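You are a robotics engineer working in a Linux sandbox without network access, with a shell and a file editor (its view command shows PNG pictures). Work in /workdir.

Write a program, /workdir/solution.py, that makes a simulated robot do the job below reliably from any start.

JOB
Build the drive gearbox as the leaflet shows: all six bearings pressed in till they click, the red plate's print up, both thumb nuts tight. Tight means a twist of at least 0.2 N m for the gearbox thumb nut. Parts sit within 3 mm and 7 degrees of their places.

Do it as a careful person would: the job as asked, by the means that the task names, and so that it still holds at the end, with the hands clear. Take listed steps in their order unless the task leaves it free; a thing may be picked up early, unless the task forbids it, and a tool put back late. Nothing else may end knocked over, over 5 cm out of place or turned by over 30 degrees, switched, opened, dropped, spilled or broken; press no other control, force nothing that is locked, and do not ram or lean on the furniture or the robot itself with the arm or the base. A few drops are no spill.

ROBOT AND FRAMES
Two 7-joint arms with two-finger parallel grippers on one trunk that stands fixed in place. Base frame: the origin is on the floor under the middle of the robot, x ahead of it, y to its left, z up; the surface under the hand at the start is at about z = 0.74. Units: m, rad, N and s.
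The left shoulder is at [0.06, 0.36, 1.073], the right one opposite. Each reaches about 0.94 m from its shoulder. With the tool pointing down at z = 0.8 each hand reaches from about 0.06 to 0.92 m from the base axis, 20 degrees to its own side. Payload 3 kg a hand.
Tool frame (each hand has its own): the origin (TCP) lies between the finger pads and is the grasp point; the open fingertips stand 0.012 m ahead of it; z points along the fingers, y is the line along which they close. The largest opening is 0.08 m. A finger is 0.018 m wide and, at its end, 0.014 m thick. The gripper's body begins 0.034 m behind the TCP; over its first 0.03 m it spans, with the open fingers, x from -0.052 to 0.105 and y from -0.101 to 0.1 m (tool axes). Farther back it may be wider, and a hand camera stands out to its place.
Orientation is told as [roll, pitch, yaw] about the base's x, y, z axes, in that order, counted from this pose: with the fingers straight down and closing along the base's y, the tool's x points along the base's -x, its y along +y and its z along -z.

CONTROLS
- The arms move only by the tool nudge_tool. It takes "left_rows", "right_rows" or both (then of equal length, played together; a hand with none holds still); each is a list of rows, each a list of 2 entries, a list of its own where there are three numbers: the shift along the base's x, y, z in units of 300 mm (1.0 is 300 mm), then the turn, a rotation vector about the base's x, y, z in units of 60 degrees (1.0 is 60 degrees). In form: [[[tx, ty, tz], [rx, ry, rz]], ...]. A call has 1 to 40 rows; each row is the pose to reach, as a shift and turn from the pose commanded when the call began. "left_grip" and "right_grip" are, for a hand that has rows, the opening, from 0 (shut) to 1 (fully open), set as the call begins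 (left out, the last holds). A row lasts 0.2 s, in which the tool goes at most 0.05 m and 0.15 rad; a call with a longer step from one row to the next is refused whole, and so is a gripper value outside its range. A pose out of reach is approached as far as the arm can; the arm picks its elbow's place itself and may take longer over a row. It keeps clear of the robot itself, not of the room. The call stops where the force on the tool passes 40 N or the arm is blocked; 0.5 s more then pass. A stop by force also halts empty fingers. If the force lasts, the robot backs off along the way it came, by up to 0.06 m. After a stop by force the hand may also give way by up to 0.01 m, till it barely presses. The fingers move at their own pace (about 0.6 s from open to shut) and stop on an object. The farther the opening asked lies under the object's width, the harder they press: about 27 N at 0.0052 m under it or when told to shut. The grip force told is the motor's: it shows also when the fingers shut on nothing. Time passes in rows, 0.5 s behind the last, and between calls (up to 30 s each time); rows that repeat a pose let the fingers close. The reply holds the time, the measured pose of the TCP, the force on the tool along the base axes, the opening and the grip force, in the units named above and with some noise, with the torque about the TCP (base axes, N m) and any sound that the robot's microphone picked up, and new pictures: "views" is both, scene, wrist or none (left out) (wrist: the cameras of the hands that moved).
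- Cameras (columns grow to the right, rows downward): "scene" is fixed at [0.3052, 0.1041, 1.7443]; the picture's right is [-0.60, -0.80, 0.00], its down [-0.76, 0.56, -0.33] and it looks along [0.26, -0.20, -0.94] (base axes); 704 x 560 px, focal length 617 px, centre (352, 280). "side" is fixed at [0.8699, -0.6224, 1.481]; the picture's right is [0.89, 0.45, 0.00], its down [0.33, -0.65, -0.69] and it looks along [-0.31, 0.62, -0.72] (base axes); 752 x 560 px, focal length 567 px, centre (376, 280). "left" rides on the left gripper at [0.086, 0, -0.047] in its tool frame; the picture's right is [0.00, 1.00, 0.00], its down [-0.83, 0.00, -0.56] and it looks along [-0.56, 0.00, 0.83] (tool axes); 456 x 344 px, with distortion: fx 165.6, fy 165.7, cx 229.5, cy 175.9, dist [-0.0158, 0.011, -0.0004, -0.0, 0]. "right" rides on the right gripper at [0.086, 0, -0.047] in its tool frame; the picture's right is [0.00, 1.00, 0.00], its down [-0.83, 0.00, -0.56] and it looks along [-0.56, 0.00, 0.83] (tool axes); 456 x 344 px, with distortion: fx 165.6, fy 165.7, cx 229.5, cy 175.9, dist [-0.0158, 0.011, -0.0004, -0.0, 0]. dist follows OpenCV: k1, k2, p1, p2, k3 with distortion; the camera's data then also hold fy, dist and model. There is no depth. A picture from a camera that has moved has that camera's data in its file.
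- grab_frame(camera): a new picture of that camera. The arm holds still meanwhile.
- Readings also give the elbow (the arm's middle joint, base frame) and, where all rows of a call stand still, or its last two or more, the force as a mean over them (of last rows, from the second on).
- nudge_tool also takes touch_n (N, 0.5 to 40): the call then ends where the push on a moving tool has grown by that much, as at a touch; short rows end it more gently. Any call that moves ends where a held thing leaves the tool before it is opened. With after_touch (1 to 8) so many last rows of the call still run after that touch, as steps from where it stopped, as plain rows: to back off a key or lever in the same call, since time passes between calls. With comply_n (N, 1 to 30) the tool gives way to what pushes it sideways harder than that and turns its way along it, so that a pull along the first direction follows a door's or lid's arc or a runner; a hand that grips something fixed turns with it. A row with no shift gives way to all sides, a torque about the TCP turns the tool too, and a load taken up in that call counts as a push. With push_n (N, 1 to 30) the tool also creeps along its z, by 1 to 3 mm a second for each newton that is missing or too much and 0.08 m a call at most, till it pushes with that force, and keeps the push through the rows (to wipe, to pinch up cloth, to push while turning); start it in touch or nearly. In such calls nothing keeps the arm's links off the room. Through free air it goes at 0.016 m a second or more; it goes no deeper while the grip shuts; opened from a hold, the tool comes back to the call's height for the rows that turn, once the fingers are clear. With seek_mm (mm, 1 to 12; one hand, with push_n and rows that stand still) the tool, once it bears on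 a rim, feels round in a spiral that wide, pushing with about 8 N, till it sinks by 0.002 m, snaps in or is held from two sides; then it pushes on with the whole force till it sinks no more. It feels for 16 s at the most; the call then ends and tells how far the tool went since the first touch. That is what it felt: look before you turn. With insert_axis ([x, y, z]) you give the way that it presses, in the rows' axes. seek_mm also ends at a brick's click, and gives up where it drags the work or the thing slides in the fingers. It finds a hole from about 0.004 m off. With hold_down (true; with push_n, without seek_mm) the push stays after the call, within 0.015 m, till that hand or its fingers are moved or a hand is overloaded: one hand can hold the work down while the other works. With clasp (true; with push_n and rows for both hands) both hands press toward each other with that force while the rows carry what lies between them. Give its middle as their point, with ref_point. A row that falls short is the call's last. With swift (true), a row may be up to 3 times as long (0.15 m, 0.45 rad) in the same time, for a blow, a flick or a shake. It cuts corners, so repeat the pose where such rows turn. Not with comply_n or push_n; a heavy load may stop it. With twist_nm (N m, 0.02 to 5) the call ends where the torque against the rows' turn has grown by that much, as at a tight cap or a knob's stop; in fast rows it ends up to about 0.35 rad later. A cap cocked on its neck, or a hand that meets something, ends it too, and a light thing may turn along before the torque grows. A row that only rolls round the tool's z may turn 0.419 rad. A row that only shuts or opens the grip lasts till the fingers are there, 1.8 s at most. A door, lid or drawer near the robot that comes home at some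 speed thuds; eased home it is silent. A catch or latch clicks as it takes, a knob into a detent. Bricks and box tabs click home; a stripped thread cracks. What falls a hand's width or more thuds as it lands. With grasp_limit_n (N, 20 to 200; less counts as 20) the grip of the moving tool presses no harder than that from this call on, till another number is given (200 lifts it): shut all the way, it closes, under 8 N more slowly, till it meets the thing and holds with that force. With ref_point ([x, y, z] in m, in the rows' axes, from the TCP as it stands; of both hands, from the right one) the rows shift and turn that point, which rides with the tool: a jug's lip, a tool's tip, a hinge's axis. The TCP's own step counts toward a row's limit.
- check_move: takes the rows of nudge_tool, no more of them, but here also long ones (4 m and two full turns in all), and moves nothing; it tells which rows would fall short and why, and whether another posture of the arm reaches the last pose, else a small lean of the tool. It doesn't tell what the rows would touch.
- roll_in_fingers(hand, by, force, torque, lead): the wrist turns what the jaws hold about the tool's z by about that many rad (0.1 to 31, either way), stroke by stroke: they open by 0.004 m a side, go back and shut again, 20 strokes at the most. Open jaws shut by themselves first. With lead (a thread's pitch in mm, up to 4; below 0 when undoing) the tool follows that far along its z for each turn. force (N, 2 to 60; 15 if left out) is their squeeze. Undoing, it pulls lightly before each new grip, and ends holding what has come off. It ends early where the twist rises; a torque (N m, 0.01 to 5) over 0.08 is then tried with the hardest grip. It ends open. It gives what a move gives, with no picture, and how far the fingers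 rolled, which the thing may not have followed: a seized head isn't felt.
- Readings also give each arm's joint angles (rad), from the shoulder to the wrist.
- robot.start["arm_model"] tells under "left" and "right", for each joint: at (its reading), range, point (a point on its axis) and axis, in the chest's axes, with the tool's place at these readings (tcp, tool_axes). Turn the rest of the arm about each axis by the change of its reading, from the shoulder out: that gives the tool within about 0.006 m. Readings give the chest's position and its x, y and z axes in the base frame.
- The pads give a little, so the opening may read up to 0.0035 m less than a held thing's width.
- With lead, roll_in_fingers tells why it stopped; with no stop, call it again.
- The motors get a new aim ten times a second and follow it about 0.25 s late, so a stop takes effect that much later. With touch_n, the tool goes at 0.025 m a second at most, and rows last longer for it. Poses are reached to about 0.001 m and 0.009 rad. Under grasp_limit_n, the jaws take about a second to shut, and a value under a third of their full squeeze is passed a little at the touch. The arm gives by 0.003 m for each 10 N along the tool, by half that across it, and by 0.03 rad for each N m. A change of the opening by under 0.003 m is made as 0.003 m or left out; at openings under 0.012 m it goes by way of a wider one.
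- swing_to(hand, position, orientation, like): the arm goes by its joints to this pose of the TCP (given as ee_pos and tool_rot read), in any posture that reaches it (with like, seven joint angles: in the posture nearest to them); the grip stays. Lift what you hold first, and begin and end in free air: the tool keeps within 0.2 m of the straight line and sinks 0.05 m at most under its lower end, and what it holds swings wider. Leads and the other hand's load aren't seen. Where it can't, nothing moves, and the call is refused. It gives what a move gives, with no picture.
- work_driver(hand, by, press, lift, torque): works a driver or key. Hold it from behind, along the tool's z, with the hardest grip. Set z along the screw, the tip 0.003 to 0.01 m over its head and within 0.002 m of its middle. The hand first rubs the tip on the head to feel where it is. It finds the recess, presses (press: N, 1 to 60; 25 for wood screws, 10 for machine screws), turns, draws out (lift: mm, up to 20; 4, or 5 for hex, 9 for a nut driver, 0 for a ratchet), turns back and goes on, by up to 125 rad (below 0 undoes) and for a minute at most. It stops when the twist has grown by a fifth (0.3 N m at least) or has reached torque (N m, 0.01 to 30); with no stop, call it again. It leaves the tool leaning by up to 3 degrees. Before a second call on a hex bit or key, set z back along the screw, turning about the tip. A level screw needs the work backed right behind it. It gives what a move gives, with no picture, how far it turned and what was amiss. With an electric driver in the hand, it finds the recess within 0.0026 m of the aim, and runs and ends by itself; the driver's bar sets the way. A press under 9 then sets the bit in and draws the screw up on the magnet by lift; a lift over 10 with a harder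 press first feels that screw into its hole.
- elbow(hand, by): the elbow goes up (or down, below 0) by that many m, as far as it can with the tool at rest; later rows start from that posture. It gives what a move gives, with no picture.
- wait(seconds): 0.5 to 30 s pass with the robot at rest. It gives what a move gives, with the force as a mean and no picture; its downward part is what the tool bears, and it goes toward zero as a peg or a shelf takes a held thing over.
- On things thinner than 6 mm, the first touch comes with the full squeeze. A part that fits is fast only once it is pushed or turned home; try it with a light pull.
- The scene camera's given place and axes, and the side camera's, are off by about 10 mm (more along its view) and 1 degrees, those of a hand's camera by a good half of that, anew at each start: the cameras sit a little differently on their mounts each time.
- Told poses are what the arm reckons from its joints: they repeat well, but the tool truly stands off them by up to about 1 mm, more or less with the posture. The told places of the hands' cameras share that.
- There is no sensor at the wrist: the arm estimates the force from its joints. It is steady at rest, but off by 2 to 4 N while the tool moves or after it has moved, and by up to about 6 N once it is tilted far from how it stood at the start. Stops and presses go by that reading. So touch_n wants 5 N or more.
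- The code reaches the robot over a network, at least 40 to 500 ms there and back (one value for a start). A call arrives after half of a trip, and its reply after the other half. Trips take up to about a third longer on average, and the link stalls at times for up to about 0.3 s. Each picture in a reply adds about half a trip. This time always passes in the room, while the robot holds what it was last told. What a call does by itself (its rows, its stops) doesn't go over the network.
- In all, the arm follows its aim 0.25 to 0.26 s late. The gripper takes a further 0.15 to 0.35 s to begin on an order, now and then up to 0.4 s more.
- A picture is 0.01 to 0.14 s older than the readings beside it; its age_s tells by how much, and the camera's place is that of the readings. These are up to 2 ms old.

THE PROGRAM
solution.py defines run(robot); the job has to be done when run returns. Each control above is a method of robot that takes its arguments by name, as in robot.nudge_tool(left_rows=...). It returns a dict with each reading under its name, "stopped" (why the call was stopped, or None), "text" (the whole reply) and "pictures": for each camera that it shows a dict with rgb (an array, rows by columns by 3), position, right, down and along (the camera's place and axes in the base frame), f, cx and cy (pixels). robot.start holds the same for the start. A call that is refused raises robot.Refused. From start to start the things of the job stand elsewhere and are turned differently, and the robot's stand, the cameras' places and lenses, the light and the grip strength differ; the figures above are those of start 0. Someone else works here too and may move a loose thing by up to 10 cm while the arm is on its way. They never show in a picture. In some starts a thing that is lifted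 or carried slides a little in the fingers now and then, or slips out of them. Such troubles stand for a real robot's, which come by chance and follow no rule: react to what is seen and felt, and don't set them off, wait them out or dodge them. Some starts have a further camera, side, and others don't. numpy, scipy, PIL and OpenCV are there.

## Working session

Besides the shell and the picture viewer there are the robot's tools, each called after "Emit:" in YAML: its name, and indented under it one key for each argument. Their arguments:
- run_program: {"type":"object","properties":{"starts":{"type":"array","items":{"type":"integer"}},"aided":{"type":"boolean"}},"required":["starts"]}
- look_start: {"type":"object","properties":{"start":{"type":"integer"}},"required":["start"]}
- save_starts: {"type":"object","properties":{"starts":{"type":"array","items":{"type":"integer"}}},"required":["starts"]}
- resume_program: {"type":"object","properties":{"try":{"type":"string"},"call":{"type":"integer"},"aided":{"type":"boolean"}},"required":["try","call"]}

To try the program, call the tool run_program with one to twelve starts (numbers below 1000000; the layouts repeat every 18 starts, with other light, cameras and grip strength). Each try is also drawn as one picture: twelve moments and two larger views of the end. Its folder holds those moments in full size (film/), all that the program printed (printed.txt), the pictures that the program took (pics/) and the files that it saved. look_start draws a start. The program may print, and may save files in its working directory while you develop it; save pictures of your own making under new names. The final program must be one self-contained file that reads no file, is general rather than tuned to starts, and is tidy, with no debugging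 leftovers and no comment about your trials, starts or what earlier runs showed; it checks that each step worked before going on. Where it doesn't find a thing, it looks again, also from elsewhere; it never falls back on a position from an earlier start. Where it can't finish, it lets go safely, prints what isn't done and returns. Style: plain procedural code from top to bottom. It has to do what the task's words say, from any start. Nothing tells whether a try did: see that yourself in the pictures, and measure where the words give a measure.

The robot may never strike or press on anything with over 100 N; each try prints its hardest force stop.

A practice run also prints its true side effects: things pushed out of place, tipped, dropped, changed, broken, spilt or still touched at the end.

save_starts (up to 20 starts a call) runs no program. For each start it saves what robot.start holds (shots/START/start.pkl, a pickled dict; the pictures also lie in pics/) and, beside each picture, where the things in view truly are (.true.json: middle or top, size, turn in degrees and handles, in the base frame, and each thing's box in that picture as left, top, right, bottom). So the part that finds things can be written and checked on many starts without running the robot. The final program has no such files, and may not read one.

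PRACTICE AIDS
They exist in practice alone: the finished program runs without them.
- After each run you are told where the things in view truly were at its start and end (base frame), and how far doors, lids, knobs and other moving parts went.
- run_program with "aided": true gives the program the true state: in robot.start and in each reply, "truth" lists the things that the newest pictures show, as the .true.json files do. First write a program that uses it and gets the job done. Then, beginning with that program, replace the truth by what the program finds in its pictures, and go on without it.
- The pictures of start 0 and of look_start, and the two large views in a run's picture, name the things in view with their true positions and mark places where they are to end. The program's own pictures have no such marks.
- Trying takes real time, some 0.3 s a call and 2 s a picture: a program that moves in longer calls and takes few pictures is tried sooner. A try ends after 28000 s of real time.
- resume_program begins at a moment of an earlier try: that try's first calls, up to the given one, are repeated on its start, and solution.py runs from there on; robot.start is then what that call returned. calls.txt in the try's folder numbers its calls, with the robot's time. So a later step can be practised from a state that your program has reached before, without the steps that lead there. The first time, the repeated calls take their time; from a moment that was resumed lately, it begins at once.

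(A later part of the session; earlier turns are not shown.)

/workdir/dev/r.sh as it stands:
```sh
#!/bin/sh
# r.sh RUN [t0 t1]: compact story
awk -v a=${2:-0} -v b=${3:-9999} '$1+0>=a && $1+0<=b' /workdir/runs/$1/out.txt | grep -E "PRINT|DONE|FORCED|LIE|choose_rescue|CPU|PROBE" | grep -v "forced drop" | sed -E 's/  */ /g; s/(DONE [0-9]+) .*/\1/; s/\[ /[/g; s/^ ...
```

```bash
cd /workdir; cat src/f_handle.py src/g_run.py
```

```text
# ---------------------------------------------------------------- handling the parts

FREE_TURNS = 5.6 * 2 * np.pi   # how far a nut runs before it comes near the plate
SEARCH = [(0, 0)] + [(radius * MM * np.cos(angle), radius * MM * np.sin(angle))
                     for radius, first in ((1.0, 0), (1.8, 30)) for angle in np.radians(first + np.array([0, 180, 60, 240, 120, 300]))]


def forget(job, part):
    job.parts = [other for other in job.parts if other is not part]


def look_at(job, grasp):
    """Measures a loose part from above; returns whether the grasp still fits it."""
    part, hand = grasp.part, grasp.hand
    kit = KIT[part.kind]
    travel(job, hand, at_height(grasp.pose, max(0.83, part.pose[2] + kit.height + 0.047)), kit.width + 10 * MM)
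    view = hand_view(job, hand)
    if part.kind == 'plate':
        pose, score = find_slab(view, 'plate', part.pose, 0.02)
        pose, contrast = align(view, kit.shape, pose, [6 * MM, 6 * MM, 8 * MM, 0.01])
        pose[3] = part.pose[3] + wrapped(pose[3] - part.pose[3])
        score, kind = min(score + 0.1, 6 * contrast), 'plate'
    else:
        guesses = {part.kind: part.pose}
        if 'shaft' in part.kind and part.score < SURE:   # from afar the two kinds look alike
            guesses = {'short shaft': at_height(part.pose, TABLE), 'long shaft': at_height(part.pose, RACK)}
        pose, score, kind = max((find_part(view, kind, guess, 0.012) + (kind,) for kind, guess in guesses.items()),
                                key=lambda found: found[1])
    if score < (0.68 if 'shaft' in kind and part.score < SURE else 0.62):
        forget(job, part)
        job.misses.append(part)
        raise Setback(f'no {part.kind} where it was seen')
    fits = kind == part.kind and np.hypot(*(pose - part.pose)[:2]) < 6 * MM and abs(pose[3] - part.pose[3]) < 0.1
    part.kind, part.pose, part.score = kind, pose, SURE
    return fits


def grip_at(job, hand, pose, kind, expected, slack=3 * MM):
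    """Sinks the open fingers to the pose and shuts them on a part; returns its width."""
    settle(job, hand, at_height(pose, pose[2] + 3 * MM), MM, NEAR / 2)
    move(job, hand, (at_height(job.aim[hand], job.aim[hand][2] + pose[2] - where(job, hand)[2]), SLOW))
    width = set_fingers(job, hand, 0)
    if abs(width - expected) > slack:
        set_fingers(job, hand, max(width, expected) + 9 * MM)
        raise Setback(f'the {kind} is not between the fingers')
    return width


def take(job, grasp):
    """Grips the part, which has just been looked at."""
    part, hand = grasp.part, grasp.hand
    kit = KIT[part.kind]
    pose = tool_for(grasp.offset, part.pose, grasp.pose[4])
    forget(job, part)
    job.touched.append((kit.shape, part.pose))
    move(job, hand, (at_height(pose, job.aim[hand][2] - 5 * MM), CARRY),
         (at_height(pose, part.pose[2] + kit.height + TIPS + 8 * MM), CARRY / 2))
    width = grip_at(job, hand, pose, part.kind, kit.width)
    here = where(job, hand)
    offset = np.r_[(part.pose[:3] - here[:3]) @ about_z(here[3]), part.pose[3] - here[3]]
    offset[1] = grasp.offset[1]
    if part.kind == 'plate':   # the web between its holes centres the plate between the fingers
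        offset[[0, 3]] = grasp.offset[[0, 3]]
    job.held = SimpleNamespace(kind=part.kind, offset=offset, body=placed(body_of(part.kind), offset),
                               axis=np.array([0, 0, 1]), pitch=pose[4], width=width)


def check_grip(job):
    if abs(job.read[job.busy + '_grip_width'] - job.held.width) > 3 * MM:
        raise Setback(f'the {job.held.kind} slipped in the fingers')


def let_go(job):
    """Opens the fingers a little, and rises clear."""
    hand, here = job.busy, where(job, job.busy)
    top = held_points(job, here)[:, 2].max()
    move(job, hand, (at_height(job.aim[hand], here[2]), NEAR), opening=job.held.width + 9 * MM, rest=3)
    job.held = None
    move(job, hand, (at_height(job.aim[hand], max(top + TIPS, here[2]) + 6 * MM), NEAR))


def put_down(job, pitch):
    """Lays the held part down on a free place of the table, with the hand at this pitch; returns its pose."""
    hand, points = job.busy, obstacles(job)
    move(job, hand, (lifted(job, job.aim[hand], points, job.held.width, 6 * MM), NEAR))
    pose = free_place(job, pitch)
    lean_to(job, hand, at_height(pose, pose[2] + 0.022), margin=10 * MM if abs(pitch) < 0.7 else 5 * MM)
    feel_down(job, hand, lowest_height(pitch) - MM)
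    place = at_height(held_pose(job, where(job, hand)), TABLE)
    let_go(job)
    return place


def fetch(job, step):
    """Brings a part that can't go straight to its place to where it can."""
    grasp = choose_fetch(job, step)
    if look_at(job, grasp):
        take(job, grasp)
        place = put_down(job, job.held.pitch)
        job.parts.append(SimpleNamespace(kind=step.kind, pose=place, score=SURE))
        rise(job)
        unwind(job)


def stand_off(job, step, yaw):
    """A pose beside the gearbox, with the held part over the table and its place in the camera's sight."""
    hand, points, options = job.busy, obstacles(job), []
    half_width = KIT[step.kind].shape[:, 3:5].sum(axis=1).max()
    for side in (-1, 1):
        aside = about_z(job.base[3]) @ [0, side * (half_width + 0.046) - step.at[1], 0]
        place = np.r_[spot_of(job, step, step.entry + 5 * MM)[:3] + aside, yaw + job.held.offset[3]]
        low = tool_for(job.held.offset, place, 0)
        pose = lifted(job, low, points, job.held.width, 6 * MM)
        behind = -(aside @ about_z(yaw))[0] / np.linalg.norm(aside)
        options.append((np.hypot(*(pose - job.aim[hand])[:2]) + 3 * (pose[2] - low[2]) + max(behind - 0.3, 0)
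                        + 20 * max(0.01 - spare_reach(hand, pose), 0), pose))
    return min(options, key=lambda option: option[0])[1]


def aim_at(job, step):
    """Looks at the gearbox past the held part, and returns the part's pose over its place."""
    hand, held = job.busy, job.held
    view = hand_view(job, hand)
    check_grip(job)
    if 'shaft' not in held.kind and held.kind != 'plate':   # it may have slid down in the fingers
        pose = held_pose(job, where(job, hand))
        seen, contrast = align(view, KIT[held.kind].shape, pose - [0, 0, 2 * MM, 0], [0, 0, 5 * MM, 0])
        if contrast > 0.08 and seen[2] < pose[2] - 1.5 * MM:
            held.offset[2] += seen[2] - pose[2]
            held.body[:, 2] += seen[2] - pose[2]
    if not fit_base(job, view):
        job.base_known = False
        raise Setback('the base is not where it was')
    target = spot_of(job, step, step.entry)
    shaft = next((done for done in job.done if done.spot == step.spot and 'shaft' in done.kind), None)
    if shaft:
        foot = np.r_[placed(shaft.at + [0, 0, shaft.seat], job.base), 0]
        tip, contrast = align(view, KIT[shaft.kind].shape[2:], foot, [1.5 * MM, 1.5 * MM, 0, 0])
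        if contrast > 0.1 and np.hypot(*(tip - foot)[:2]) < 2 * MM:
            target[:2] = tip[:2]
    return target


def enter(job, step, target, yaw):
    """Gets the held part's foot past the rim or the tip at the entry of its place."""
    hand, offset = job.busy, job.held.offset
    twist = wrapped(target[3] - yaw - offset[3]) if step.kind == 'plate' else 0
    target = np.r_[target[:3], yaw + offset[3] + twist]
    pose = tool_for(offset, target, 0)
    depth = min(5.5 * MM, step.entry - step.release + 1.5 * MM)
    within = (0.35 if 'stud' in step.spot or step.kind == 'plate' else 0.6) * MM
    entered = pose[2] - depth + (2.2 * MM if depth > 4 * MM else 5.5 * MM)
    travel(job, hand, at_height(pose, pose[2] + HEADROOM), margin=4 * MM)
    start = feel_down(job, hand, pose[2] + 4 * MM)
    start += 2 * MM * (start > pose[2] + 5.5 * MM)
    for shift in SEARCH if step.kind in ('bearing', 'plate') else SEARCH[:2]:
        settle(job, hand, at_height(pose, start) + np.r_[about_z(pose[3])[:2, :2] @ shift, 0, 0, 0, 0], within, NEAR / 2)
        z = feel_down(job, hand, pose[2] - depth)
        if z > entered and step.kind not in ('bearing', 'plate'):
            move(job, hand, push_n=6, seek_mm=4, rest=2)
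            job.aim[hand] = where(job, hand)
            z = job.aim[hand][2]
        check_grip(job)
        if z < entered:
            return True
        start = z + 2 * MM
        move(job, hand, (at_height(job.aim[hand], start), NEAR / 2))
    return False


def slide_home(job, step):
    """Lowers the entered part to where it is let go, turning it where a hexagon holds it up."""
    hand = job.busy
    lift = TABLE - job.held.offset[2]
    bottom = step.release - (1.5 * MM if step.release == step.seat else 0)
    yaw = job.aim[hand][3]
    for attempt in range(20):
        foot = feel_down(job, hand, lift + bottom) - lift
        check_grip(job)
        on_shoulder = is_hexagonal(step.kind) and foot > SHOULDER - 4 * MM
        if foot < step.release + 2.5 * MM or (attempt > 2 and not on_shoulder):
            break
        pose = tool([*job.aim[hand][:2], lift + foot - 2.5 * MM], yaw)
        if attempt < 3:
            turn = np.array([0, 0, 0, SWEEP if on_shoulder else 0.05, 0, 0])
            move(job, hand, *[(pose + way * turn, SLOW) for way in (0, 1, -1)], turn_rate=0.4)
            move(job, hand, (pose, SLOW))
        else:
            # The shaft turns along, so the gear is lifted off it for each small turn.
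            pose = at_height(job.aim[hand], lift + foot + 2 * MM)
            move(job, hand, (pose, NEAR / 2), (tool(pose, yaw + SWEEP * (attempt - 11) / 8), NEAR))
    return foot < max(step.release + 3 * MM, min(step.entry, SHOULDER if is_hexagonal(step.kind) else 1) - 4 * MM)


def press_bearing(job, step):
    """Presses the bearing that lies in its hole till it clicks."""
    hand = job.busy
    top = TABLE + step.seat + KIT['bearing'].height + TIPS
    pose = tool(spot_of(job, step, top - TABLE), job.aim[hand][3])
    move(job, hand, (at_height(pose, max(job.aim[hand][2], top + 12 * MM)), NEAR))
    set_fingers(job, hand, 0 if step.seat < 0.02 else 14 * MM)
    settle(job, hand, at_height(pose, top + 9 * MM), MM)
    z = feel_down(job, hand, top - 2 * MM)
    if z > top + 4 * MM:   # a bearing that hangs on the rim may sink at a touch
        z = feel_down(job, hand, top - 2 * MM)
    for depth in (10, 12.5, 15, 17, 19):
        if 'snap' in job.heard or z > top + 4 * MM or job.read[hand + '_contact_force'][2] > 35:
            break
        move(job, hand, (at_height(job.aim[hand], where(job, hand)[2] - depth * MM), SLOW), rest=2, touch_n=40)
    move(job, hand, (at_height(job.aim[hand], z + 5 * MM), NEAR / 2))
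    if 'snap' not in job.heard:
        job.unheard += z < top + 2 * MM
        if job.unheard < 3:
            raise Setback(f'the bearing at {step.spot} did not click')
        print(f'Not sure: the bearing at {step.spot} is down, but no click was heard.')


def tighten(job, step):
    """Turns the nut down its stud stroke by stroke, and on till the fingers slip round it."""
    hand, width = job.busy, KIT['nut'].width
    axis, points = at_height(job.aim[hand], TABLE + step.seat + 19 * MM), obstacles(job)
    yaws = yaws_at(hand, axis, 49)
    nearest = abs(yaws - axis[3]).argmin()
    runs, _ = ndimage.label([k == nearest or clearance(points, tool(axis, yaw), width + 8 * MM) > MM
                             for k, yaw in enumerate(yaws)])
    least, greatest = yaws[runs == runs[nearest]][[0, -1]]
    idle, loaded = [], []

    def turn(by, speed):
        pose = job.aim[hand] - [0, 0, 2 * MM * (job.turned < 2 * np.pi), 0, 0, 0]
        move(job, hand, (pose, NEAR / 2), (pose - [0, 0, 0, by, 0, 0], NEAR), turn_rate=speed)
        if abs(job.read[hand + '_grip_width'] - width) > 3 * MM:
            raise Setback('the nut is not between the fingers')
        job.turned += by
        return job.read[hand + '_wrist_torque'][2]

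    def regrip(yaw):
        move(job, hand, (where(job, hand), NEAR), opening=width + 8 * MM, rest=2)
        idle.append(job.read[hand + '_wrist_torque'][2])
        move(job, hand, (tool(axis, job.aim[hand][3]), NEAR), (tool(axis, yaw), NEAR), turn_rate=2.0)
        move(job, hand, opening=0)

    while job.turned < FREE_TURNS - 0.01 or not idle:
        idle.append(turn(np.clip(job.aim[hand][3] - least, 0, max(FREE_TURNS - job.turned, 0)), 2.0))
        regrip(greatest)
    for stroke in range(24):
        loaded += [turn(min(0.45, (greatest - least) / 2), 0.5) for _ in range(2)]
        tight = stroke > 6 and np.mean(loaded[-8:]) - np.mean(idle) > 0.11
        if tight:
            break
        regrip(max(greatest - np.pi / 2 * (stroke % 2 == 0), min(least + 0.9, greatest)))
    move(job, hand, (where(job, hand), NEAR), opening=width + 8 * MM, rest=2)
    move(job, hand, (at_height(job.aim[hand], axis[2] + 12 * MM), NEAR))
    if not tight:
        raise Setback(f'the nut at {step.spot} does not get tight')


def is_seated(job, step):
    """Looks whether the part that was let go over its seat has sunk down to it."""
    rise(job, TABLE + step.entry + 0.047)
    view = hand_view(job, job.busy)
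    others = shifted(built_solids(job), -step.at - [0, 0, step.seat])
    seat = spot_of(job, step, step.seat)
    pose, contrast = align(view, KIT[step.kind].shape, seat + [0, 0, 3 * MM, 0], [0, 0, 8 * MM, 0], others)
    return contrast > 0.03 and abs(pose[2] - seat[2]) < (2 if step.kind == 'plate' else 4.5) * MM


def finish(job, step):
    """Makes fast the part that sits in its place, and counts the step as done."""
    if step.kind == 'bearing':
        press_bearing(job, step)
    if step.kind == 'nut':
        tighten(job, step)
    job.done.append(step)
    job.setbacks = job.unheard = 0
    rise(job)


def install(job, step):
    """Takes a part for this step of the leaflet and puts it in its place."""
    choice = choose(job, step)
    if not choice:
        return fetch(job, step)
    grasp, yaw = choice
    if not look_at(job, grasp):
        return
    take(job, grasp)
    job.heard, job.turned = '', 0.0
    for _ in range(2):
        travel(job, grasp.hand, stand_off(job, step, yaw))
        if enter(job, step, aim_at(job, step), yaw):
            break
    else:
        raise Setback(f'the {step.kind} does not go on at {step.spot}')
    if not slide_home(job, step):
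        raise Setback(f'the {step.kind} does not slide home at {step.spot}')
    if step.kind == 'nut':
        job.held = None
    else:
        let_go(job)
    if step.release > step.seat + 10 * MM and not is_seated(job, step):
        raise Setback(f'the {step.kind} is not seen on its seat')
    finish(job, step)


# ---------------------------------------------------------------- the job

def recover(job):
    """After a setback: lays down what the hand still holds, and takes the hand up."""
    if job.held and job.read[job.busy + '_grip_width'] < 3 * MM:
        job.held = None
    if job.cramped:
        unwind(job)
    if job.held:   # it may have slid down to the very fingertips
        body = job.held.body
        job.held.body = np.vstack([body, body - [0, 0, np.clip(body[:, 2].max() + TIPS, 0, 0.03)]])
        put_down(job, np.clip(job.held.pitch, -0.4, 0.65))
    if job.busy:
        rise(job, 0.86)


def advance(job):
    """Does the next thing that is due."""
    missing = [step.kind for step in LEAFLET[len(job.done):] if lacking(job, step.kind) > 0]
    doubtful = [part for part in job.parts if part.score < 0.75]
    if not job.surveyed:
        survey(job)
    elif not job.errors['scene'].any():
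        get_bearings(job)
    elif not job.base_known:
        find_base(job)
    elif doubtful:
        ways = [grasp for hand in job.calibrated for grasp in grasps(job, doubtful[0], hand)]
        doubtful[0].score = 0.75
        if ways:
            look_at(job, min(ways, key=lambda grasp: grasp.cost))
    elif missing:
        search(job, missing[0])
    else:
        install(job, LEAFLET[len(job.done)])


def run(robot):
    job = SimpleNamespace(
        robot=robot, read=dict(robot.start), heard='', aim={hand: np.zeros(6) for hand in SIDES}, busy=None, held=None, cramped=False,
        scenes=[], errors={'scene': np.zeros(6)}, calibrated=[], landmarks=[], surveyed=False, base=None,
        base_known=False, parts=[], stand=np.zeros((0, 3)), touched=[], misses=[], done=[], turned=0.0, unheard=0, setbacks=0,
        random=np.random.default_rng(0))
    for hand in SIDES:
        job.aim[hand] = where(job, hand)
    for hand in SIDES:
        job.busy = hand
        park(job)
    tries, upset = [0] * len(LEAFLET), False
    while len(job.done) < len(LEAFLET) and tries[len(job.done)] < 50 and job.setbacks < 25:
        tries[len(job.done)] += 1
        try:
            if upset:
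                recover(job)
            upset = False
            advance(job)
        except (Setback, robot.Refused) as setback:
            print(f'Step {len(job.done) + 1}: {setback}.')
            upset, job.setbacks = True, job.setbacks + 1
    for _ in range(3):
        try:
            recover(job)
            park(job)
        except (Setback, robot.Refused) as setback:
            print(f'While clearing the hands: {setback}.')
    for step in LEAFLET[len(job.done):]:
        print(f'Not done: {step.kind} at {step.spot}.')
```

```bash
cd /workdir; cat src/d_survey.py src/e_plan.py
```

```text
# ---------------------------------------------------------------- finding the things

WORK_MIDDLE, WORK_HALF = (0.62, 0.02), (0.36, 0.52)
CELL = 2.5 * MM
SURE = 2.0   # the score of a part that was seen from near by


def built_solids(job, kinds=KIT):
    """The base and those of its parts that are of these kinds, in the base's frame."""
    return np.vstack([KIT['base'].shape] + [shifted(KIT[done.kind].shape, done.at + [0, 0, done.seat])
                                            for done in job.done if done.kind in kinds])


def known_things(job, without=None):
    """The gearbox and the loose parts, as pairs of solids and their pose."""
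    return [(built_solids(job), at_height(job.base, TABLE))] + [(KIT[part.kind].shape, part.pose)
                                                                 for part in job.parts if part is not without]


def obstacles(job, without=None):
    """Points on the tops of all that stands on the table."""
    return np.vstack([job.clutter, job.stand] + [placed(tops(solids), pose) for solids, pose in known_things(job, without)])


def lacking(job, kind):
    """How many parts of this kind are still needed and not in sight or in the hand."""
    have = job.parts + ([job.held] if job.held else [])
    return sum(s.kind == kind for s in LEAFLET[len(job.done):]) - sum(part.kind == kind for part in have)


def next_step(job, kind):
    return next((step for step in LEAFLET[len(job.done):] if step.kind == kind), LEAFLET[len(job.done)])


def spot_of(job, step, height):
    """The pose of the step's part when its foot is at this height over its place."""
    return np.r_[placed(step.at, job.base)[:2], TABLE + height, job.base[3]]


def scan(view, kinds, middle, half):
    """The places in a picture that look like upright parts of these kinds."""
    found, tile = [], max(0.025, 0.08 * (view.eye[2] - TABLE))
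    for x in middle[0] + np.arange(tile - half[0], half[0], 2 * tile):
        for y in middle[1] + np.arange(tile - half[1], half[1], 2 * tile):
            for kind in kinds:
                foot = RACK if kind == 'long shaft' else TABLE
                score, xs, ys = match_part(view, kind, (x, y), tile + 3 * MM, foot, 1.25 * MM)
                peaks = (score == cv2.dilate(score, np.ones((11, 11)))) & (score > 0.2)
                found += [SimpleNamespace(kind=kind, pose=np.array([xs[i], ys[j], foot, 0]), score=score[i, j])
                          for i, j in np.argwhere(peaks[1:-1, 1:-1]) + 1]
    return found


def adopt(job, candidates):
    """Takes the likeliest candidates for the parts that are lacking."""
    for part in candidates:
        part.score -= 0.35 * sum(miss.kind == part.kind and np.hypot(*(part.pose - miss.pose)[:2]) < 0.012
                                 for miss in job.misses)
    for part in sorted(candidates, key=lambda part: -part.score):
        place, margin = part.pose[:3], KIT[part.kind].radius - 3 * MM
        taken = any(covers(KIT[other.kind].shape, other.pose, place, margin) for other in job.parts)
        on_base = covers(KIT['base'].shape, job.base, place, margin)
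        if lacking(job, part.kind) > 0 and part.score > 0.25 and not (taken or on_base):
            job.parts.append(part)


def large_things(view, maps, cells):
    """Masks of what is larger than any small part, and of the wooden rack."""
    labels, _ = ndimage.label(maps['thing'] > 0.4)
    spans = [max(side.stop - side.start for side in box) for box in ndimage.find_objects(labels)]
    large = np.array([0, *spans])[labels] * CELL > 0.07
    wood = maps['seen'] & (maps['thing'] < 0.2) & ~ndimage.binary_dilation(large, iterations=3)
    warmth = np.where(wood, maps['warmth'], 0)
    warmth = np.clip(warmth - ndimage.median_filter(warmth, (1, 61)), 0, 0.1)
    outline = shape([0, 0, 68, 15, 4, 0, 29])[0]
    (i, j), angle, score = match_outline(warmth, CELL, outline)
    middle = cells[i, j] + (view.eye - cells[i, j]) * 0.02 / (view.eye[2] - TABLE)
    x, y, _ = np.moveaxis((cells - middle) @ about_z(angle), -1, 0)
    return large, (outside(outline, x, y) < 2 * MM) & (score > 0.03)


def cell_of(cells, points):
    index = np.round((np.asarray(points)[..., :2] - cells[0, 0, :2]) / CELL).astype(int)
    return tuple(np.moveaxis(np.clip(index, 0, np.array(cells.shape[:2]) - 1), -1, 0))


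def find_clutter(job, view, cells, large, rack, maps):
    """Points on the tops of the things that are not known parts of the kit."""
    unseen = ~maps['seen']
    small, _ = ndimage.label(ndimage.binary_opening((maps['thing'] > 0.5) & ~large, np.ones((3, 3))))
    for thing in [SimpleNamespace(kind='base', pose=job.base), *job.parts]:
        seen_at = cells + (view.eye - cells) * min(KIT[thing.kind].height, 0.03) / (view.eye[2] - TABLE)
        margin = {'base': 0.022, 'plate': 0.012}.get(thing.kind, 0.004)
        own = covers(KIT[thing.kind].shape, thing.pose, seen_at, margin)
        large = large & ~own
        small[np.isin(small, small[own])] = 0
    large = ndimage.binary_closing(large, np.ones((3, 3))) | large
    off_table = large & (cells[..., 0] < 0.34)
    sheet = large & ~off_table & ndimage.maximum_filter(ndimage.uniform_filter(1.0 * (large | unseen), 55) > 0.9, 75)
    box = ndimage.binary_erosion(large, iterations=7)
    low = np.select([off_table, box, sheet, large, rack, small > 0, unseen], [0, 0.052, 0.02, 0.012, 0.029, 0.014, 0], -1)

    # The largest things are taken to lean back from their near edge, as the leaflet does.
    run = np.zeros(large.shape)
    for row in range(1, len(run)):
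        run[row] = (ndimage.maximum_filter1d(run[row - 1], 3) + CELL) * sheet[row]
    rays = view.eye - cells[sheet]
    high = cells[sheet] + rays * (1.73 * run[sheet] / (rays[:, 2] - 1.73 * rays[:, 0]))[:, None] + [0, 0, 0.012]
    flat = (cells + low[..., None] * [0, 0, 1])[::2, ::2][low[::2, ::2] >= 0]
    return np.vstack([flat, high[sheet[cell_of(cells, high)] & (high[:, 2] < 0.95)][::3]])


def find_gearbox(job, view, guess, within):
    """The pose of the base near the guess, going by the plate once that covers it; and its score."""
    plate = next((done for done in job.done if done.kind == 'plate'), None)
    if plate:
        pose, score = find_slab(view, 'plate', [*guess[:2], TABLE + plate.seat], within)
    else:
        pose, score = find_slab(view, 'base', [*guess[:2], TABLE], within, ('bronze',) * bool(job.done))
    if job.done and np.cos(pose[3] - job.base[3]) < 0:
        pose[:3] = placed([2 * KIT['base'].shape[0, 0], 0, 0], pose)
        pose[3] += np.pi
    return at_height(pose, TABLE), score


def silhouettes(view, things):
    """The pixels that the things cover, and a margin round them."""
    mask = np.zeros(view.hand.shape, np.uint8)
    for solids, pose in things:
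        points = placed(np.vstack([tops(solids), tops(solids) * [1, 1, 0]]), pose)
        cv2.fillConvexPoly(mask, cv2.convexHull(project(view, points).round().astype(np.int32)), 1)
    return ndimage.binary_dilation(mask, iterations=3)


def compare_scene(job):
    """The scene's view, with maps of the things that are new since the first picture, old, or gone."""
    first, view = (as_view(job.scenes[k], job.errors['scene']) for k in (0, -1))
    before, view.colours = (colour_maps(tones(each), each.hand == 0) for each in (first, view))
    then, now = (cv2.GaussianBlur(each.picture['rgb'].astype(np.float32), (0, 0), 1) for each in (first, view))
    shade = np.clip(64 * (now.sum(axis=2) + 20) / (then.sum(axis=2) + 20), 1, 255).astype(np.uint8)
    then *= cv2.medianBlur(shade, 51)[..., None] / 64   # the arms' shadows may have moved
    changed = np.linalg.norm(now - then, axis=2) > 0.2 * (np.maximum(now, then).max(axis=2) + 40)
    changed |= silhouettes(view, job.touched) | (view.colours['thing'] > ndimage.maximum_filter(before['thing'], 3) + 0.3)
    view.things = things = ndimage.binary_fill_holes(view.colours['thing'] > 0.3)
    view.new = ndimage.binary_fill_holes(changed & things)
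    view.gone = changed & ~ndimage.binary_dilation(things, iterations=3)
    old = things & ~ndimage.binary_dilation(changed, iterations=2) & ~silhouettes(view, known_things(job)[:1])
    view.old = np.pad(old[1:-1, 1:-1], 1).astype(np.float32)
    return view


def marked(view, mask, part):
    """Whether the mask is set where the view shows the part's top."""
    top = part.pose[:3] + [0, 0, KIT[part.kind].height]
    return bool(sample(mask.astype(np.uint8), project(view, [[top]]), cv2.INTER_NEAREST))


def read_scene(job):
    """Finds the base, the parts that stand as they were laid out, and all else that is in the way."""
    if not job.base_known:
        job.base, _ = find_gearbox(job, as_view(job.scenes[-1], job.errors['scene']), (0.55, -0.04), 0.33)
    view = compare_scene(job)
    job.parts = [part for part in job.parts if part.score == SURE]
    if lacking(job, 'plate') > 0:
        pose, score = find_slab(view, 'plate', [0.62, -0.04, STAND], 0.3)
        plate = SimpleNamespace(kind='plate', pose=pose, score=score)
        if score > 0.5 and not marked(view, view.new, plate):
            job.parts.append(plate)
            job.stand = placed(tops(shape([3.2, 0, 92, 36, 6, 0, 13])), at_height(pose, TABLE))

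    maps = top_view(view, np.add(WORK_MIDDLE, (0.05, 0)), np.add(WORK_HALF, (0.12, 0.1)), TABLE, CELL)
    cells = np.stack(np.broadcast_arrays(maps['x'][:, None], maps['y'], TABLE), -1)
    large, rack = large_things(view, maps, cells)
    beside_large = ndimage.binary_dilation(large, iterations=4)
    candidates = scan(view, [kind for kind in KIT if kind != 'plate' and lacking(job, kind) > 0], WORK_MIDDLE, WORK_HALF)
    for part in candidates:
        cell = cell_of(cells, part.pose)
        part.score -= 0.3 * (beside_large[cell] and part.score < 0.8)
        part.score -= 0.25 * {'short shaft': rack[cell], 'long shaft': not rack[cell]}.get(part.kind, 0)
    adopt(job, [part for part in candidates if not marked(view, view.new, part)])
    job.clutter = find_clutter(job, view, cells, large, rack, maps)


def photograph(job):
    """Takes a picture of the scene without the arms, and keeps it beside the first one."""
    park(job)
    job.scenes[1:] = [job.robot.grab_frame(camera='scene')['pictures']['scene']]


def survey(job):
    photograph(job)
    read_scene(job)
    job.surveyed = True


def camera_error(sightings, point, spread):
    """The camera's error and the point's x, y that best explain the (picture, pixel) sightings."""
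    def misses(guess):
        seen = [project(as_view(picture, guess[:6]), [*guess[6:], point[2]]) - pixel for picture, pixel in sightings]
        return np.r_[np.concatenate(seen) / 0.15, guess[:6] / spread]
    fit = least_squares(misses, np.r_[np.zeros(6), point[:2]], x_scale=0.01)
    return fit.x[:6], np.array([*fit.x[6:], point[2]]), abs(fit.fun[:-6]).max() * 0.15


def calibrate(job, hand):
    """Learns how the hand's camera sits, by looking at one bearing from several sides."""
    def awkwardness(part):
        pose = tool([*part.pose[:2], 0.83], 0)
        others = obstacles(job, part)
        distance = np.hypot(*(others[:, :2] - pose[:2]).T)
        return (max(0.08 - spare_reach(hand, pose), 0) * 100 + (distance[others[:, 2] > 0.82].min(initial=1) < 0.19) * 5
                + max(0.04 - distance.min(), 0) * 100 + (part.kind != 'bearing') * 2 - 5 * part.score
                - spare_reach(hand, pose))

    part = min((part for part in job.parts if part.kind in ('bearing', 'spacer', 'nut')), key=awkwardness)
    lift = np.array([0, 0, KIT[part.kind].height])
    spread = np.array([0.006, 0.006, 0.012, 0.012, 0.012, 0.012])
    top, sightings, middle = part.pose[:3] + lift, [], part.pose[:3]
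    yaws = yaws_at(hand, top, 25)[::-SIDES[hand]]
    job.errors[hand], job.surveyed = np.zeros(6), False
    for turn, ahead, aside, z in ((5, 0, 0, 0.92), (4, 0.04, 0, 0.83), (8, 0, 0.07, 0.83), (8, 0, -0.07, 0.83),
                                  (8, 0, 0, 0.83), (15, 0, 0, 0.83), (21, 0, 0, 0.83)):
        travel(job, hand, tool(placed([ahead, aside, 0], [*top[:2], z, yaws[turn]]), yaws[turn]), opening=0.06)
        view = hand_view(job, hand)
        pose, score = find_part(view, part.kind, top - lift, 0.012 if sightings else 0.03)
        if score < 0.62:
            job.misses.append(part)
            raise Setback(f'no {part.kind} where the scene camera saw one')
        sightings.append((view.picture, project(view, pose[:3] + lift)))
        job.errors[hand], top, worst = camera_error(sightings, top, spread)
    for _ in range(2):
        views = [as_view(picture, job.errors[hand]) for picture, _ in sightings]
        poses = [align(view, KIT[part.kind].shape, [*top - lift, 0], [2 * MM, 2 * MM, 0, 0])[0] for view in views]
        sightings = [(view.picture, project(view, pose[:3] + lift)) for view, pose in zip(views, poses)]
        job.errors[hand], top, worst = camera_error(sightings, top, spread)
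    if worst > 0.9:
        job.misses.append(part)
        raise Setback(f"the views of the {hand} hand's camera disagree")
    job.landmarks.append((project(as_view(job.scenes[-1], job.errors['scene']), middle + lift), top))
    job.calibrated.append(hand)
    job.surveyed = True


def fit_base(job, view, spread=7 * MM):
    """Measures the base anew in a hand's picture; returns whether it was there."""
    hiding = built_solids(job)
    if job.held:
        pose = held_pose(job, where(job, job.busy))
        inside = (pose[:3] - job.base[:3]) @ about_z(job.base[3])
        hiding = np.vstack([hiding, shifted(KIT[job.held.kind].shape, inside)])
    hiding = hiding + [0, 0, 0, 0, 0.4 * MM, 0, 0]
    crisp = built_solids(job, ('bearing', 'plate'))
    pose, _ = align(view, crisp, [*job.base[:2], TABLE, job.base[3]], [spread, spread, 0, spread / 0.15], hiding)
    pose, contrast = align(view, crisp, pose, [1.5 * MM, 1.5 * MM, 2 * MM, 0.01], hiding)
    if contrast > 0.1:
        job.base = pose
    return contrast > 0.1


def nearest_hand(job, place):
    return max(job.calibrated, key=lambda hand: min(spare_reach(hand, tool(place, 0)), 0.15) + 0.1 * (hand == job.busy)
               + 0.03 * whim(job))


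def find_base(job):
    """Looks at the whole base from near by, to learn its place and which end is which."""
    hand = nearest_hand(job, job.base)
    yaw = min(yaws_at(hand, job.base), key=lambda yaw: abs(np.cos(yaw - job.base[3])) + 0.1 * abs(yaw))
    travel(job, hand, tool(placed([0.02, 0, 0.13], [*job.base[:3], yaw]), yaw))
    view = hand_view(job, hand)
    job.base, score = find_gearbox(job, view, job.base, 0.03)
    job.base_known = score > 0.4 and fit_base(job, view)
    if not job.base_known:
        job.surveyed = False
        raise Setback('no base where the scene camera saw it')


def get_bearings(job):
    """Calibrates the hands' cameras, and corrects the scene camera by what they measure."""
    for hand in SIDES:
        if hand not in job.calibrated:
            calibrate(job, hand)
    scene, rough = as_view(job.scenes[-1], job.errors['scene']), job.base
    find_base(job)
    ends = np.array([[-0.0877, 0, 0.014], [0.0923, 0, 0.014]])
    seen = project(scene, placed(ends[::1 if np.cos(rough[3] - job.base[3]) > 0 else -1], rough))
    pixels, points = map(np.array, zip(*job.landmarks, *zip(seen, placed(ends, job.base))))
    job.errors['scene'] = least_squares(
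        lambda error: np.r_[(project(as_view(job.scenes[-1], error), points) - pixels).ravel(), error / 0.015],
        np.zeros(6), x_scale=0.01, loss='soft_l1').x
    read_scene(job)


# ---------------------------------------------------------------- choosing a grasp
# A grasp has a part, a hand, the tool's pose, and the part's offset from the TCP.

SWEEP = np.radians(33)   # how far a gear is turned either way to find the hexagon
STEEP = np.radians(62)   # the greatest pitch at which the hand still gets near the table


def crowding(room):
    """What it costs to have so little room round the hand."""
    return (max(14 * MM - room, 0) / (5 * MM)) ** 2


def whim(job):
    """A chance cost that grows with the setbacks of this step, so that other ways get tried."""
    return 0.4 * min(job.setbacks, 8) * job.random.random()


def grasps(job, part, hand, pitches=(0.0,)):
    """The ways in which the hand can take the part, each with its cost."""
    kit, points = KIT[part.kind], obstacles(job, part)
    yaws = yaws_at(hand, part.pose)
    if part.kind == 'plate':
        across = part.pose[3] + np.pi / 2 + np.pi * np.arange(-3, 3)
        yaws = across[(across > yaws[0]) & (across < yaws[-1])]
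    for pitch in pitches:
        rise = max(kit.hold - 12 * MM * abs(np.sin(pitch)), lowest_height(pitch) - part.pose[2])
        for yaw in yaws:
            offset = np.array([-7.5 * MM * np.sin(pitch), 0, -rise, part.pose[3] - yaw])
            if part.kind == 'plate':
                offset[:2] += (about_z(offset[3]) @ [-SPOTS['IN'][0] / 2 * MM, 0, 0])[:2]
            pose = tool_for(offset, part.pose, pitch)
            spare = spare_reach(hand, pose)
            if spare < 0:
                continue
            above = points[points[:, 2] > max(part.pose[2], pose[2] - TIPS - 4 * MM)]
            room = clearance(above, pose, kit.width + 10 * MM)
            if room > -4 * MM:
                turn = abs(yaw - job.aim[hand][3])
                cost = crowding(room) + 0.15 * turn + 4 * abs(pitch) + 40 * max(0.025 - spare, 0) + (hand != job.busy)
                yield SimpleNamespace(part=part, hand=hand, pose=pose, offset=offset, cost=cost + whim(job))


def is_hexagonal(kind):
    return 'gear' in kind or kind == 'spacer'


def approaches(job, step, hand):
    """The yaws at which the hand can put the step's part in its place, each with its cost."""
    kit, points = KIT[step.kind], obstacles(job)
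    target = spot_of(job, step, step.release + kit.hold)
    if step.kind == 'plate':
        target[:2] = placed([SPOTS['IN'][0] / 2 * MM, 0, 0], job.base)[:2]
    spare = spare_reach(hand, tool(target, 0))
    least, greatest = yaws_at(hand, target, 2)
    points = points[points[:, 2] > target[2] - TIPS]
    sweep = SWEEP if is_hexagonal(step.kind) else 0
    resting = at_height(target, TABLE + SHOULDER + kit.hold - 3 * MM)
    for yaw in job.base[3] + np.radians(np.arange(-450, 540, 180 if step.kind == 'plate' else 15)):
        if spare < 0 or not least + sweep / 2 < yaw < greatest - sweep / 2:
            continue
        room = min([clearance(points, tool(target, yaw), kit.width + 9 * MM)]
                   + [clearance(points, tool(resting, yaw + turn), kit.width) for turn in (-sweep, sweep) if sweep])
        camera = placed([-0.086, 0, 0], tool(target, yaw))
        cost = crowding(room) + 10 * np.hypot(*(camera - job.base[:3])[:2]) + 60 * max(0.03 - spare, 0)
        if room > -2 * MM:
            yield yaw, cost + whim(job)


def choose(job, step):
    """The best grasp from which the step's part can go straight to its place, or None."""
    options = []
    for hand in job.calibrated:
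        ways = list(approaches(job, step, hand))
        for part in [part for part in job.parts if part.kind == step.kind and ways]:
            for grasp in grasps(job, part, hand):
                for yaw, cost in ways:
                    if grasp.cost < 7 and (step.kind != 'plate' or np.cos(yaw + grasp.offset[3] - job.base[3]) > 0.999):
                        options.append((grasp.cost + cost + 0.1 * abs(yaw - grasp.pose[3]), grasp, yaw))
    return min(options, key=lambda option: option[0])[1:] if options else None


def choose_fetch(job, step):
    """The best grasp of the step's part, leaning if need be."""
    pitches = np.radians([0, -6, -11, -16, -20, 12, 18, 24, 30, 36])
    options = [grasp for part in job.parts if part.kind == step.kind
               for hand in job.calibrated for grasp in grasps(job, part, hand, pitches)]
    if not options:
        raise Setback(f'no hand can take the {step.kind}')
    return min(options, key=lambda grasp: grasp.cost)


def body_of(kind):
    """Points all over a part, about its foot."""
    kit, model = KIT[kind], part_model(KIT[kind])
    return np.vstack([tops(kit.shape), np.vstack([model.rims[:, 0], model.skin[:, 0]]) + [0, 0, kit.height / 2]])


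def holds_on(kind, middle, axes):
    """The ways to grip a fallen part: the point, the part's axis and its width there, and the tool's yaws."""
    kit = KIT[kind]
    if kind == 'plate':
        yaws = np.arctan2(axes[1, 0], axes[0, 0]) + np.pi * np.arange(-2.5, 3)
        return [(middle + axes[:, 0] * SPOTS[spot][0] / 2 * MM, axes[:, 2], kit.width, yaws) for spot in ('IN', 'OUT')]
    holds = []
    for axis in [axes[:, 2]] if kind in ONE_WAY_UP else [axes[:, 2], -axes[:, 2]]:
        heading, foot = np.arctan2(axis[1], axis[0]), middle - axis * kit.height / 2
        heights = {'short shaft': (29, 19), 'long shaft': (29, 19, 50), 'standoff': (24, 15)}.get(kind)
        points = [foot + axis * height * MM for height in heights] if heights else [middle]
        yaws = heading + np.radians(np.arange(-540, 540, 15))
        yaws = yaws[abs(axis[1] * np.cos(yaws) - axis[0] * np.sin(yaws)) < (0.12 if heights else 0.45)]
        holds += [(point, axis, kit.width, yaws) for point in points]
        if abs(axis[2]) < 0.3:   # a part on its side can also be moved by its two ends
            holds.append((middle, axis, kit.height, heading + np.pi * np.arange(-2.5, 3)))
    return holds


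def turn_upright(kind, pitch, axis, height):
    """The pitch at which to put a part down, and the cost of that.

    The part is gripped at this pitch and this height over its foot; its axis is given in the tool's heading.
    """
    if abs(axis[1]) > 0.8:
        return pitch, 6
    tilt = np.arctan2(axis[0], axis[2]) - 2 * np.pi * (axis[2] < 0 < axis[0] < 0.5)
    upright, tall, cost = pitch - tilt, KIT[kind].height > 0.02, 6 * abs(axis[1])
    if tall and not -0.4 < upright < STEEP:   # it is laid on its side, to be gripped better
        final = upright + np.sign(tilt) * np.pi / 2
        return final, cost + 4 + 50 * abs(final - np.clip(final, -0.53, STEEP))
    if kind == 'plate':
        return np.clip(upright, -0.4, 0.4), cost + 30 * max(abs(upright) - 0.3, 0)
    final = np.clip(upright, -0.4, STEEP if tall or upright > 2 else 0.85)
    drop = max(lowest_height(final) - TABLE - height - 3 * MM, 0)
    return final, cost + (8 if upright > 2 else 2) * abs(upright - final) + 500 * drop * tall


def choose_rescue(job, kind, middle, axes):
    """The best grasp of a part that lies anyhow."""
    kit, points, options = KIT[kind], obstacles(job), []
    body = middle + (body_of(kind) - [0, 0, kit.height / 2]) @ axes.T
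    for hand in job.calibrated:
        least, greatest = yaws_at(hand, middle, 2)
        for point, axis, width, yaws in holds_on(kind, middle, axes):
            for yaw, pitch in product(yaws[(yaws > least) & (yaws < greatest)], np.radians([0, -15, -30, 15, 30])):
                final, cost = turn_upright(kind, pitch, axis @ about_z(yaw), (point - middle) @ axis + kit.height / 2)
                cost += abs(pitch) + (hand != job.busy) + whim(job)
                cost += 2 * max(-pitch * np.cos(yaw - outward(hand, point)), 0)   # that straightens the wrist
                for up, aside in product((3, 7, 10.5, 12), (0,) if kind == 'plate' else (0, -4.5, 4.5)):
                    pose = tool(point + np.array([aside * np.cos(yaw), aside * np.sin(yaw), up]) * MM, yaw, pitch)
                    options.append(SimpleNamespace(hand=hand, pose=pose, width=width, final=final, axis=axis, body=body,
                                                   cost=cost + 0.03 * up + 0.15 * abs(aside)))
    best = SimpleNamespace(cost=35)
    for grasp in sorted(options, key=lambda grasp: grasp.cost):
        pose = grasp.pose
        if grasp.cost < best.cost and pose[2] > lowest_height(pose[4]) - 1.5 * MM and spare_reach(grasp.hand, pose) > 0:
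            pose[2] = max(pose[2], lowest_height(pose[4]))
            above = points[points[:, 2] > pose[2] - 0.025]
            room = min(clearance(above, pose, grasp.width + gap) for gap in (9 * MM, 0))
            grasp.cost += (max(4 * MM - room, 0) / (2 * MM)) ** 2
            if grasp.cost < best.cost and (kind == 'plate' or clearance(body, pose, grasp.width + 0.015) > MM):
                best = grasp
    if best.cost == 35:
        raise Setback(f'no hand can get at the fallen {kind}')
    return best


def free_place(job, pitch):
    """The tool's pose at which to lay the held part down: in the open, and easy to take again."""
    hand, held, here, points = job.busy, job.held, job.aim[job.busy], obstacles(job)
    tree, body = cKDTree(points[:, :2]), held_points(job, tool(np.zeros(3), 0, pitch))
    z = max(TABLE - body[:, 2].min(), lowest_height(pitch))
    axis = about_y(pitch - held.pitch) @ held.axis
    lying = KIT[held.kind].height > 0.02 and abs(axis[2]) < 0.7
    finishers = {other: [yaw for yaw, _ in approaches(job, next_step(job, held.kind), other)] for other in job.calibrated}
    options = []
    for place in np.mgrid[0.36:0.79:0.02, -0.44:0.47:0.02].reshape(2, -1).T:
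        gap = tree.query(place)[0]
        if gap < 0.03:
            continue
        near = [other for other in finishers if spare_reach(other, tool([*place, 0.76], 0)) > 0.04]
        leads = np.array([yaw - job.base[3] - yaws_at(other, place, 2).mean() for other in near for yaw in finishers[other]])
        for yaw in yaws_at(hand, place, 13):
            easy = len(leads) and (held.kind != 'plate' or abs(wrapped(yaw + held.offset[3] + leads)).min() < 2)
            cost = 3 * np.hypot(*(place - here[:2])) + 0.2 * abs(yaw - here[3]) + 8 * (not easy) + 60 * max(0.06 - gap, 0)
            if pitch < 0.7 or abs(yaw - outward(hand, place)) < 0.9:
                options.append((cost + 40 * max(0.42 - place[0], 0) * (pitch > 0.7) + whim(job), tool([*place, z], yaw, pitch)))
    least, best = np.inf, None
    for cost, pose in sorted(options, key=lambda option: option[0]):
        if cost >= least or min(spare_reach(hand, pose), spare_reach(hand, tool(pose + [0, 0, 0.06, 0, 0, 0], 0))) < 0.02:
            continue
        gap = tree.query(placed(body[::5], pose)[:, :2])[0].min()
        cost += 100 * max(0.04 - gap, 0) + 20 * (gap < 0.012)
        poses = [pose]
        if lying:   # it is to be gripped next with the hand leaning over its top
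            yaws = yaws_at(hand, pose, 2)
            turn = wrapped(pose[3] + np.arctan2(-axis[1], -axis[0]) - yaws.mean())
            poses.append(tool([*pose[:2], lowest_height(-0.52)], yaws.mean() + turn, -0.52))
            cost += 5 * (abs(turn) > 2 or spare_reach(hand, poses[1]) < 0.02)
        if cost < least:
            cost += sum(crowding(clearance(points[points[:, 2] > TABLE], pose, held.width + 10 * MM)) for pose in poses)
        if cost < least:
            least, best = cost, poses[0]
    if least > 25:
        raise Setback('no free place on the table')
    return best
```

```bash
cd /workdir; cat dev/x6.py | head -60; W=170 dev/r.sh 027_start217 290 480
```

```text
# rescue experiment: flips and drops only
_X6 = SimpleNamespace(script=['flip bearing', 'unflip bearing', 'flip short shaft', 'unflip short shaft', 'drop plate'], fake=False)
_advance, _find_lie = advance, find_lie
def find_lie(views, scene, kind, *a):
    s, m, R = _find_lie(views, scene, kind, *a)
    return s, m, R * [1, -1, -1] if _X6.fake else R
def advance(job):
    if not (job.surveyed and job.errors['scene'].any() and job.base_known and all(p.score >= 0.75 for p in job.parts) and all(lacking(job, k) <= 0 for k in KIT)):
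        return _advance(job)
    if not _X6.script: raise RuntimeError('experiment over')
    job.setbacks = 0
    what, kind = _X6.script[0].split(' ', 1); _log('PRINT SCRIPT', what, kind); _X6.fake = what == 'flip'
    if what != 'drop':
        some = [p for p in job.parts if p.kind == kind]
        part = some[-1] if what == 'unflip' else max(some, key=lambda p: max(spare_reach(h, tool(p.pose, 0)) for h in SIDES))
        forget(job, part); job.touched.append((KIT[kind].shape, part.pose)); _X6.script.pop(0)
        return
    step = next_step(job, kind); choice = choose(job, step)
    if not choice: return fetch(job, step)
    grasp, yaw = choice
    if not look_at(job, grasp): return
    take(job, grasp); _X6.script.pop(0)
    _XR.plan = (1, _XR.rng.uniform(0.05, 0.5) if len(_X6.script) > 3 else _XR.rng.uniform(0.7, 1))
    travel(job, grasp.hand, stand_off(job, step, yaw))
311 LIE bearing [459.3 327.6 744.3] tilt 179 score 0.86 [([0.46, 0.327, 0.745], 0, -1.0)]
311 = rescue -> left[459.3 327.6 756.7 -2387.1 -523.6 0. ] final 1.08 c13.3
327 PRINT Step 1: the bearing is not between the fingers.
355 LIE bearing [671.5 162.8 765.7] tilt 105 score 0.35 []
376 LIE bearing [483.5 299.4 755.6] tilt 71 score 0.06 []
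407 LIE bearing [312.3 -325.1 753.7] tilt 91 score 0.77 []
428 LIE bearing [319.8 -313.1 752.5] tilt 116 score 0.63 []
428 = rescue -> right[312.3 -325.1 756.7 539.9 523.6 0. ] final -0.40 c2.0
446 PRINT Step 1: the bearing is not between the fingers.
```

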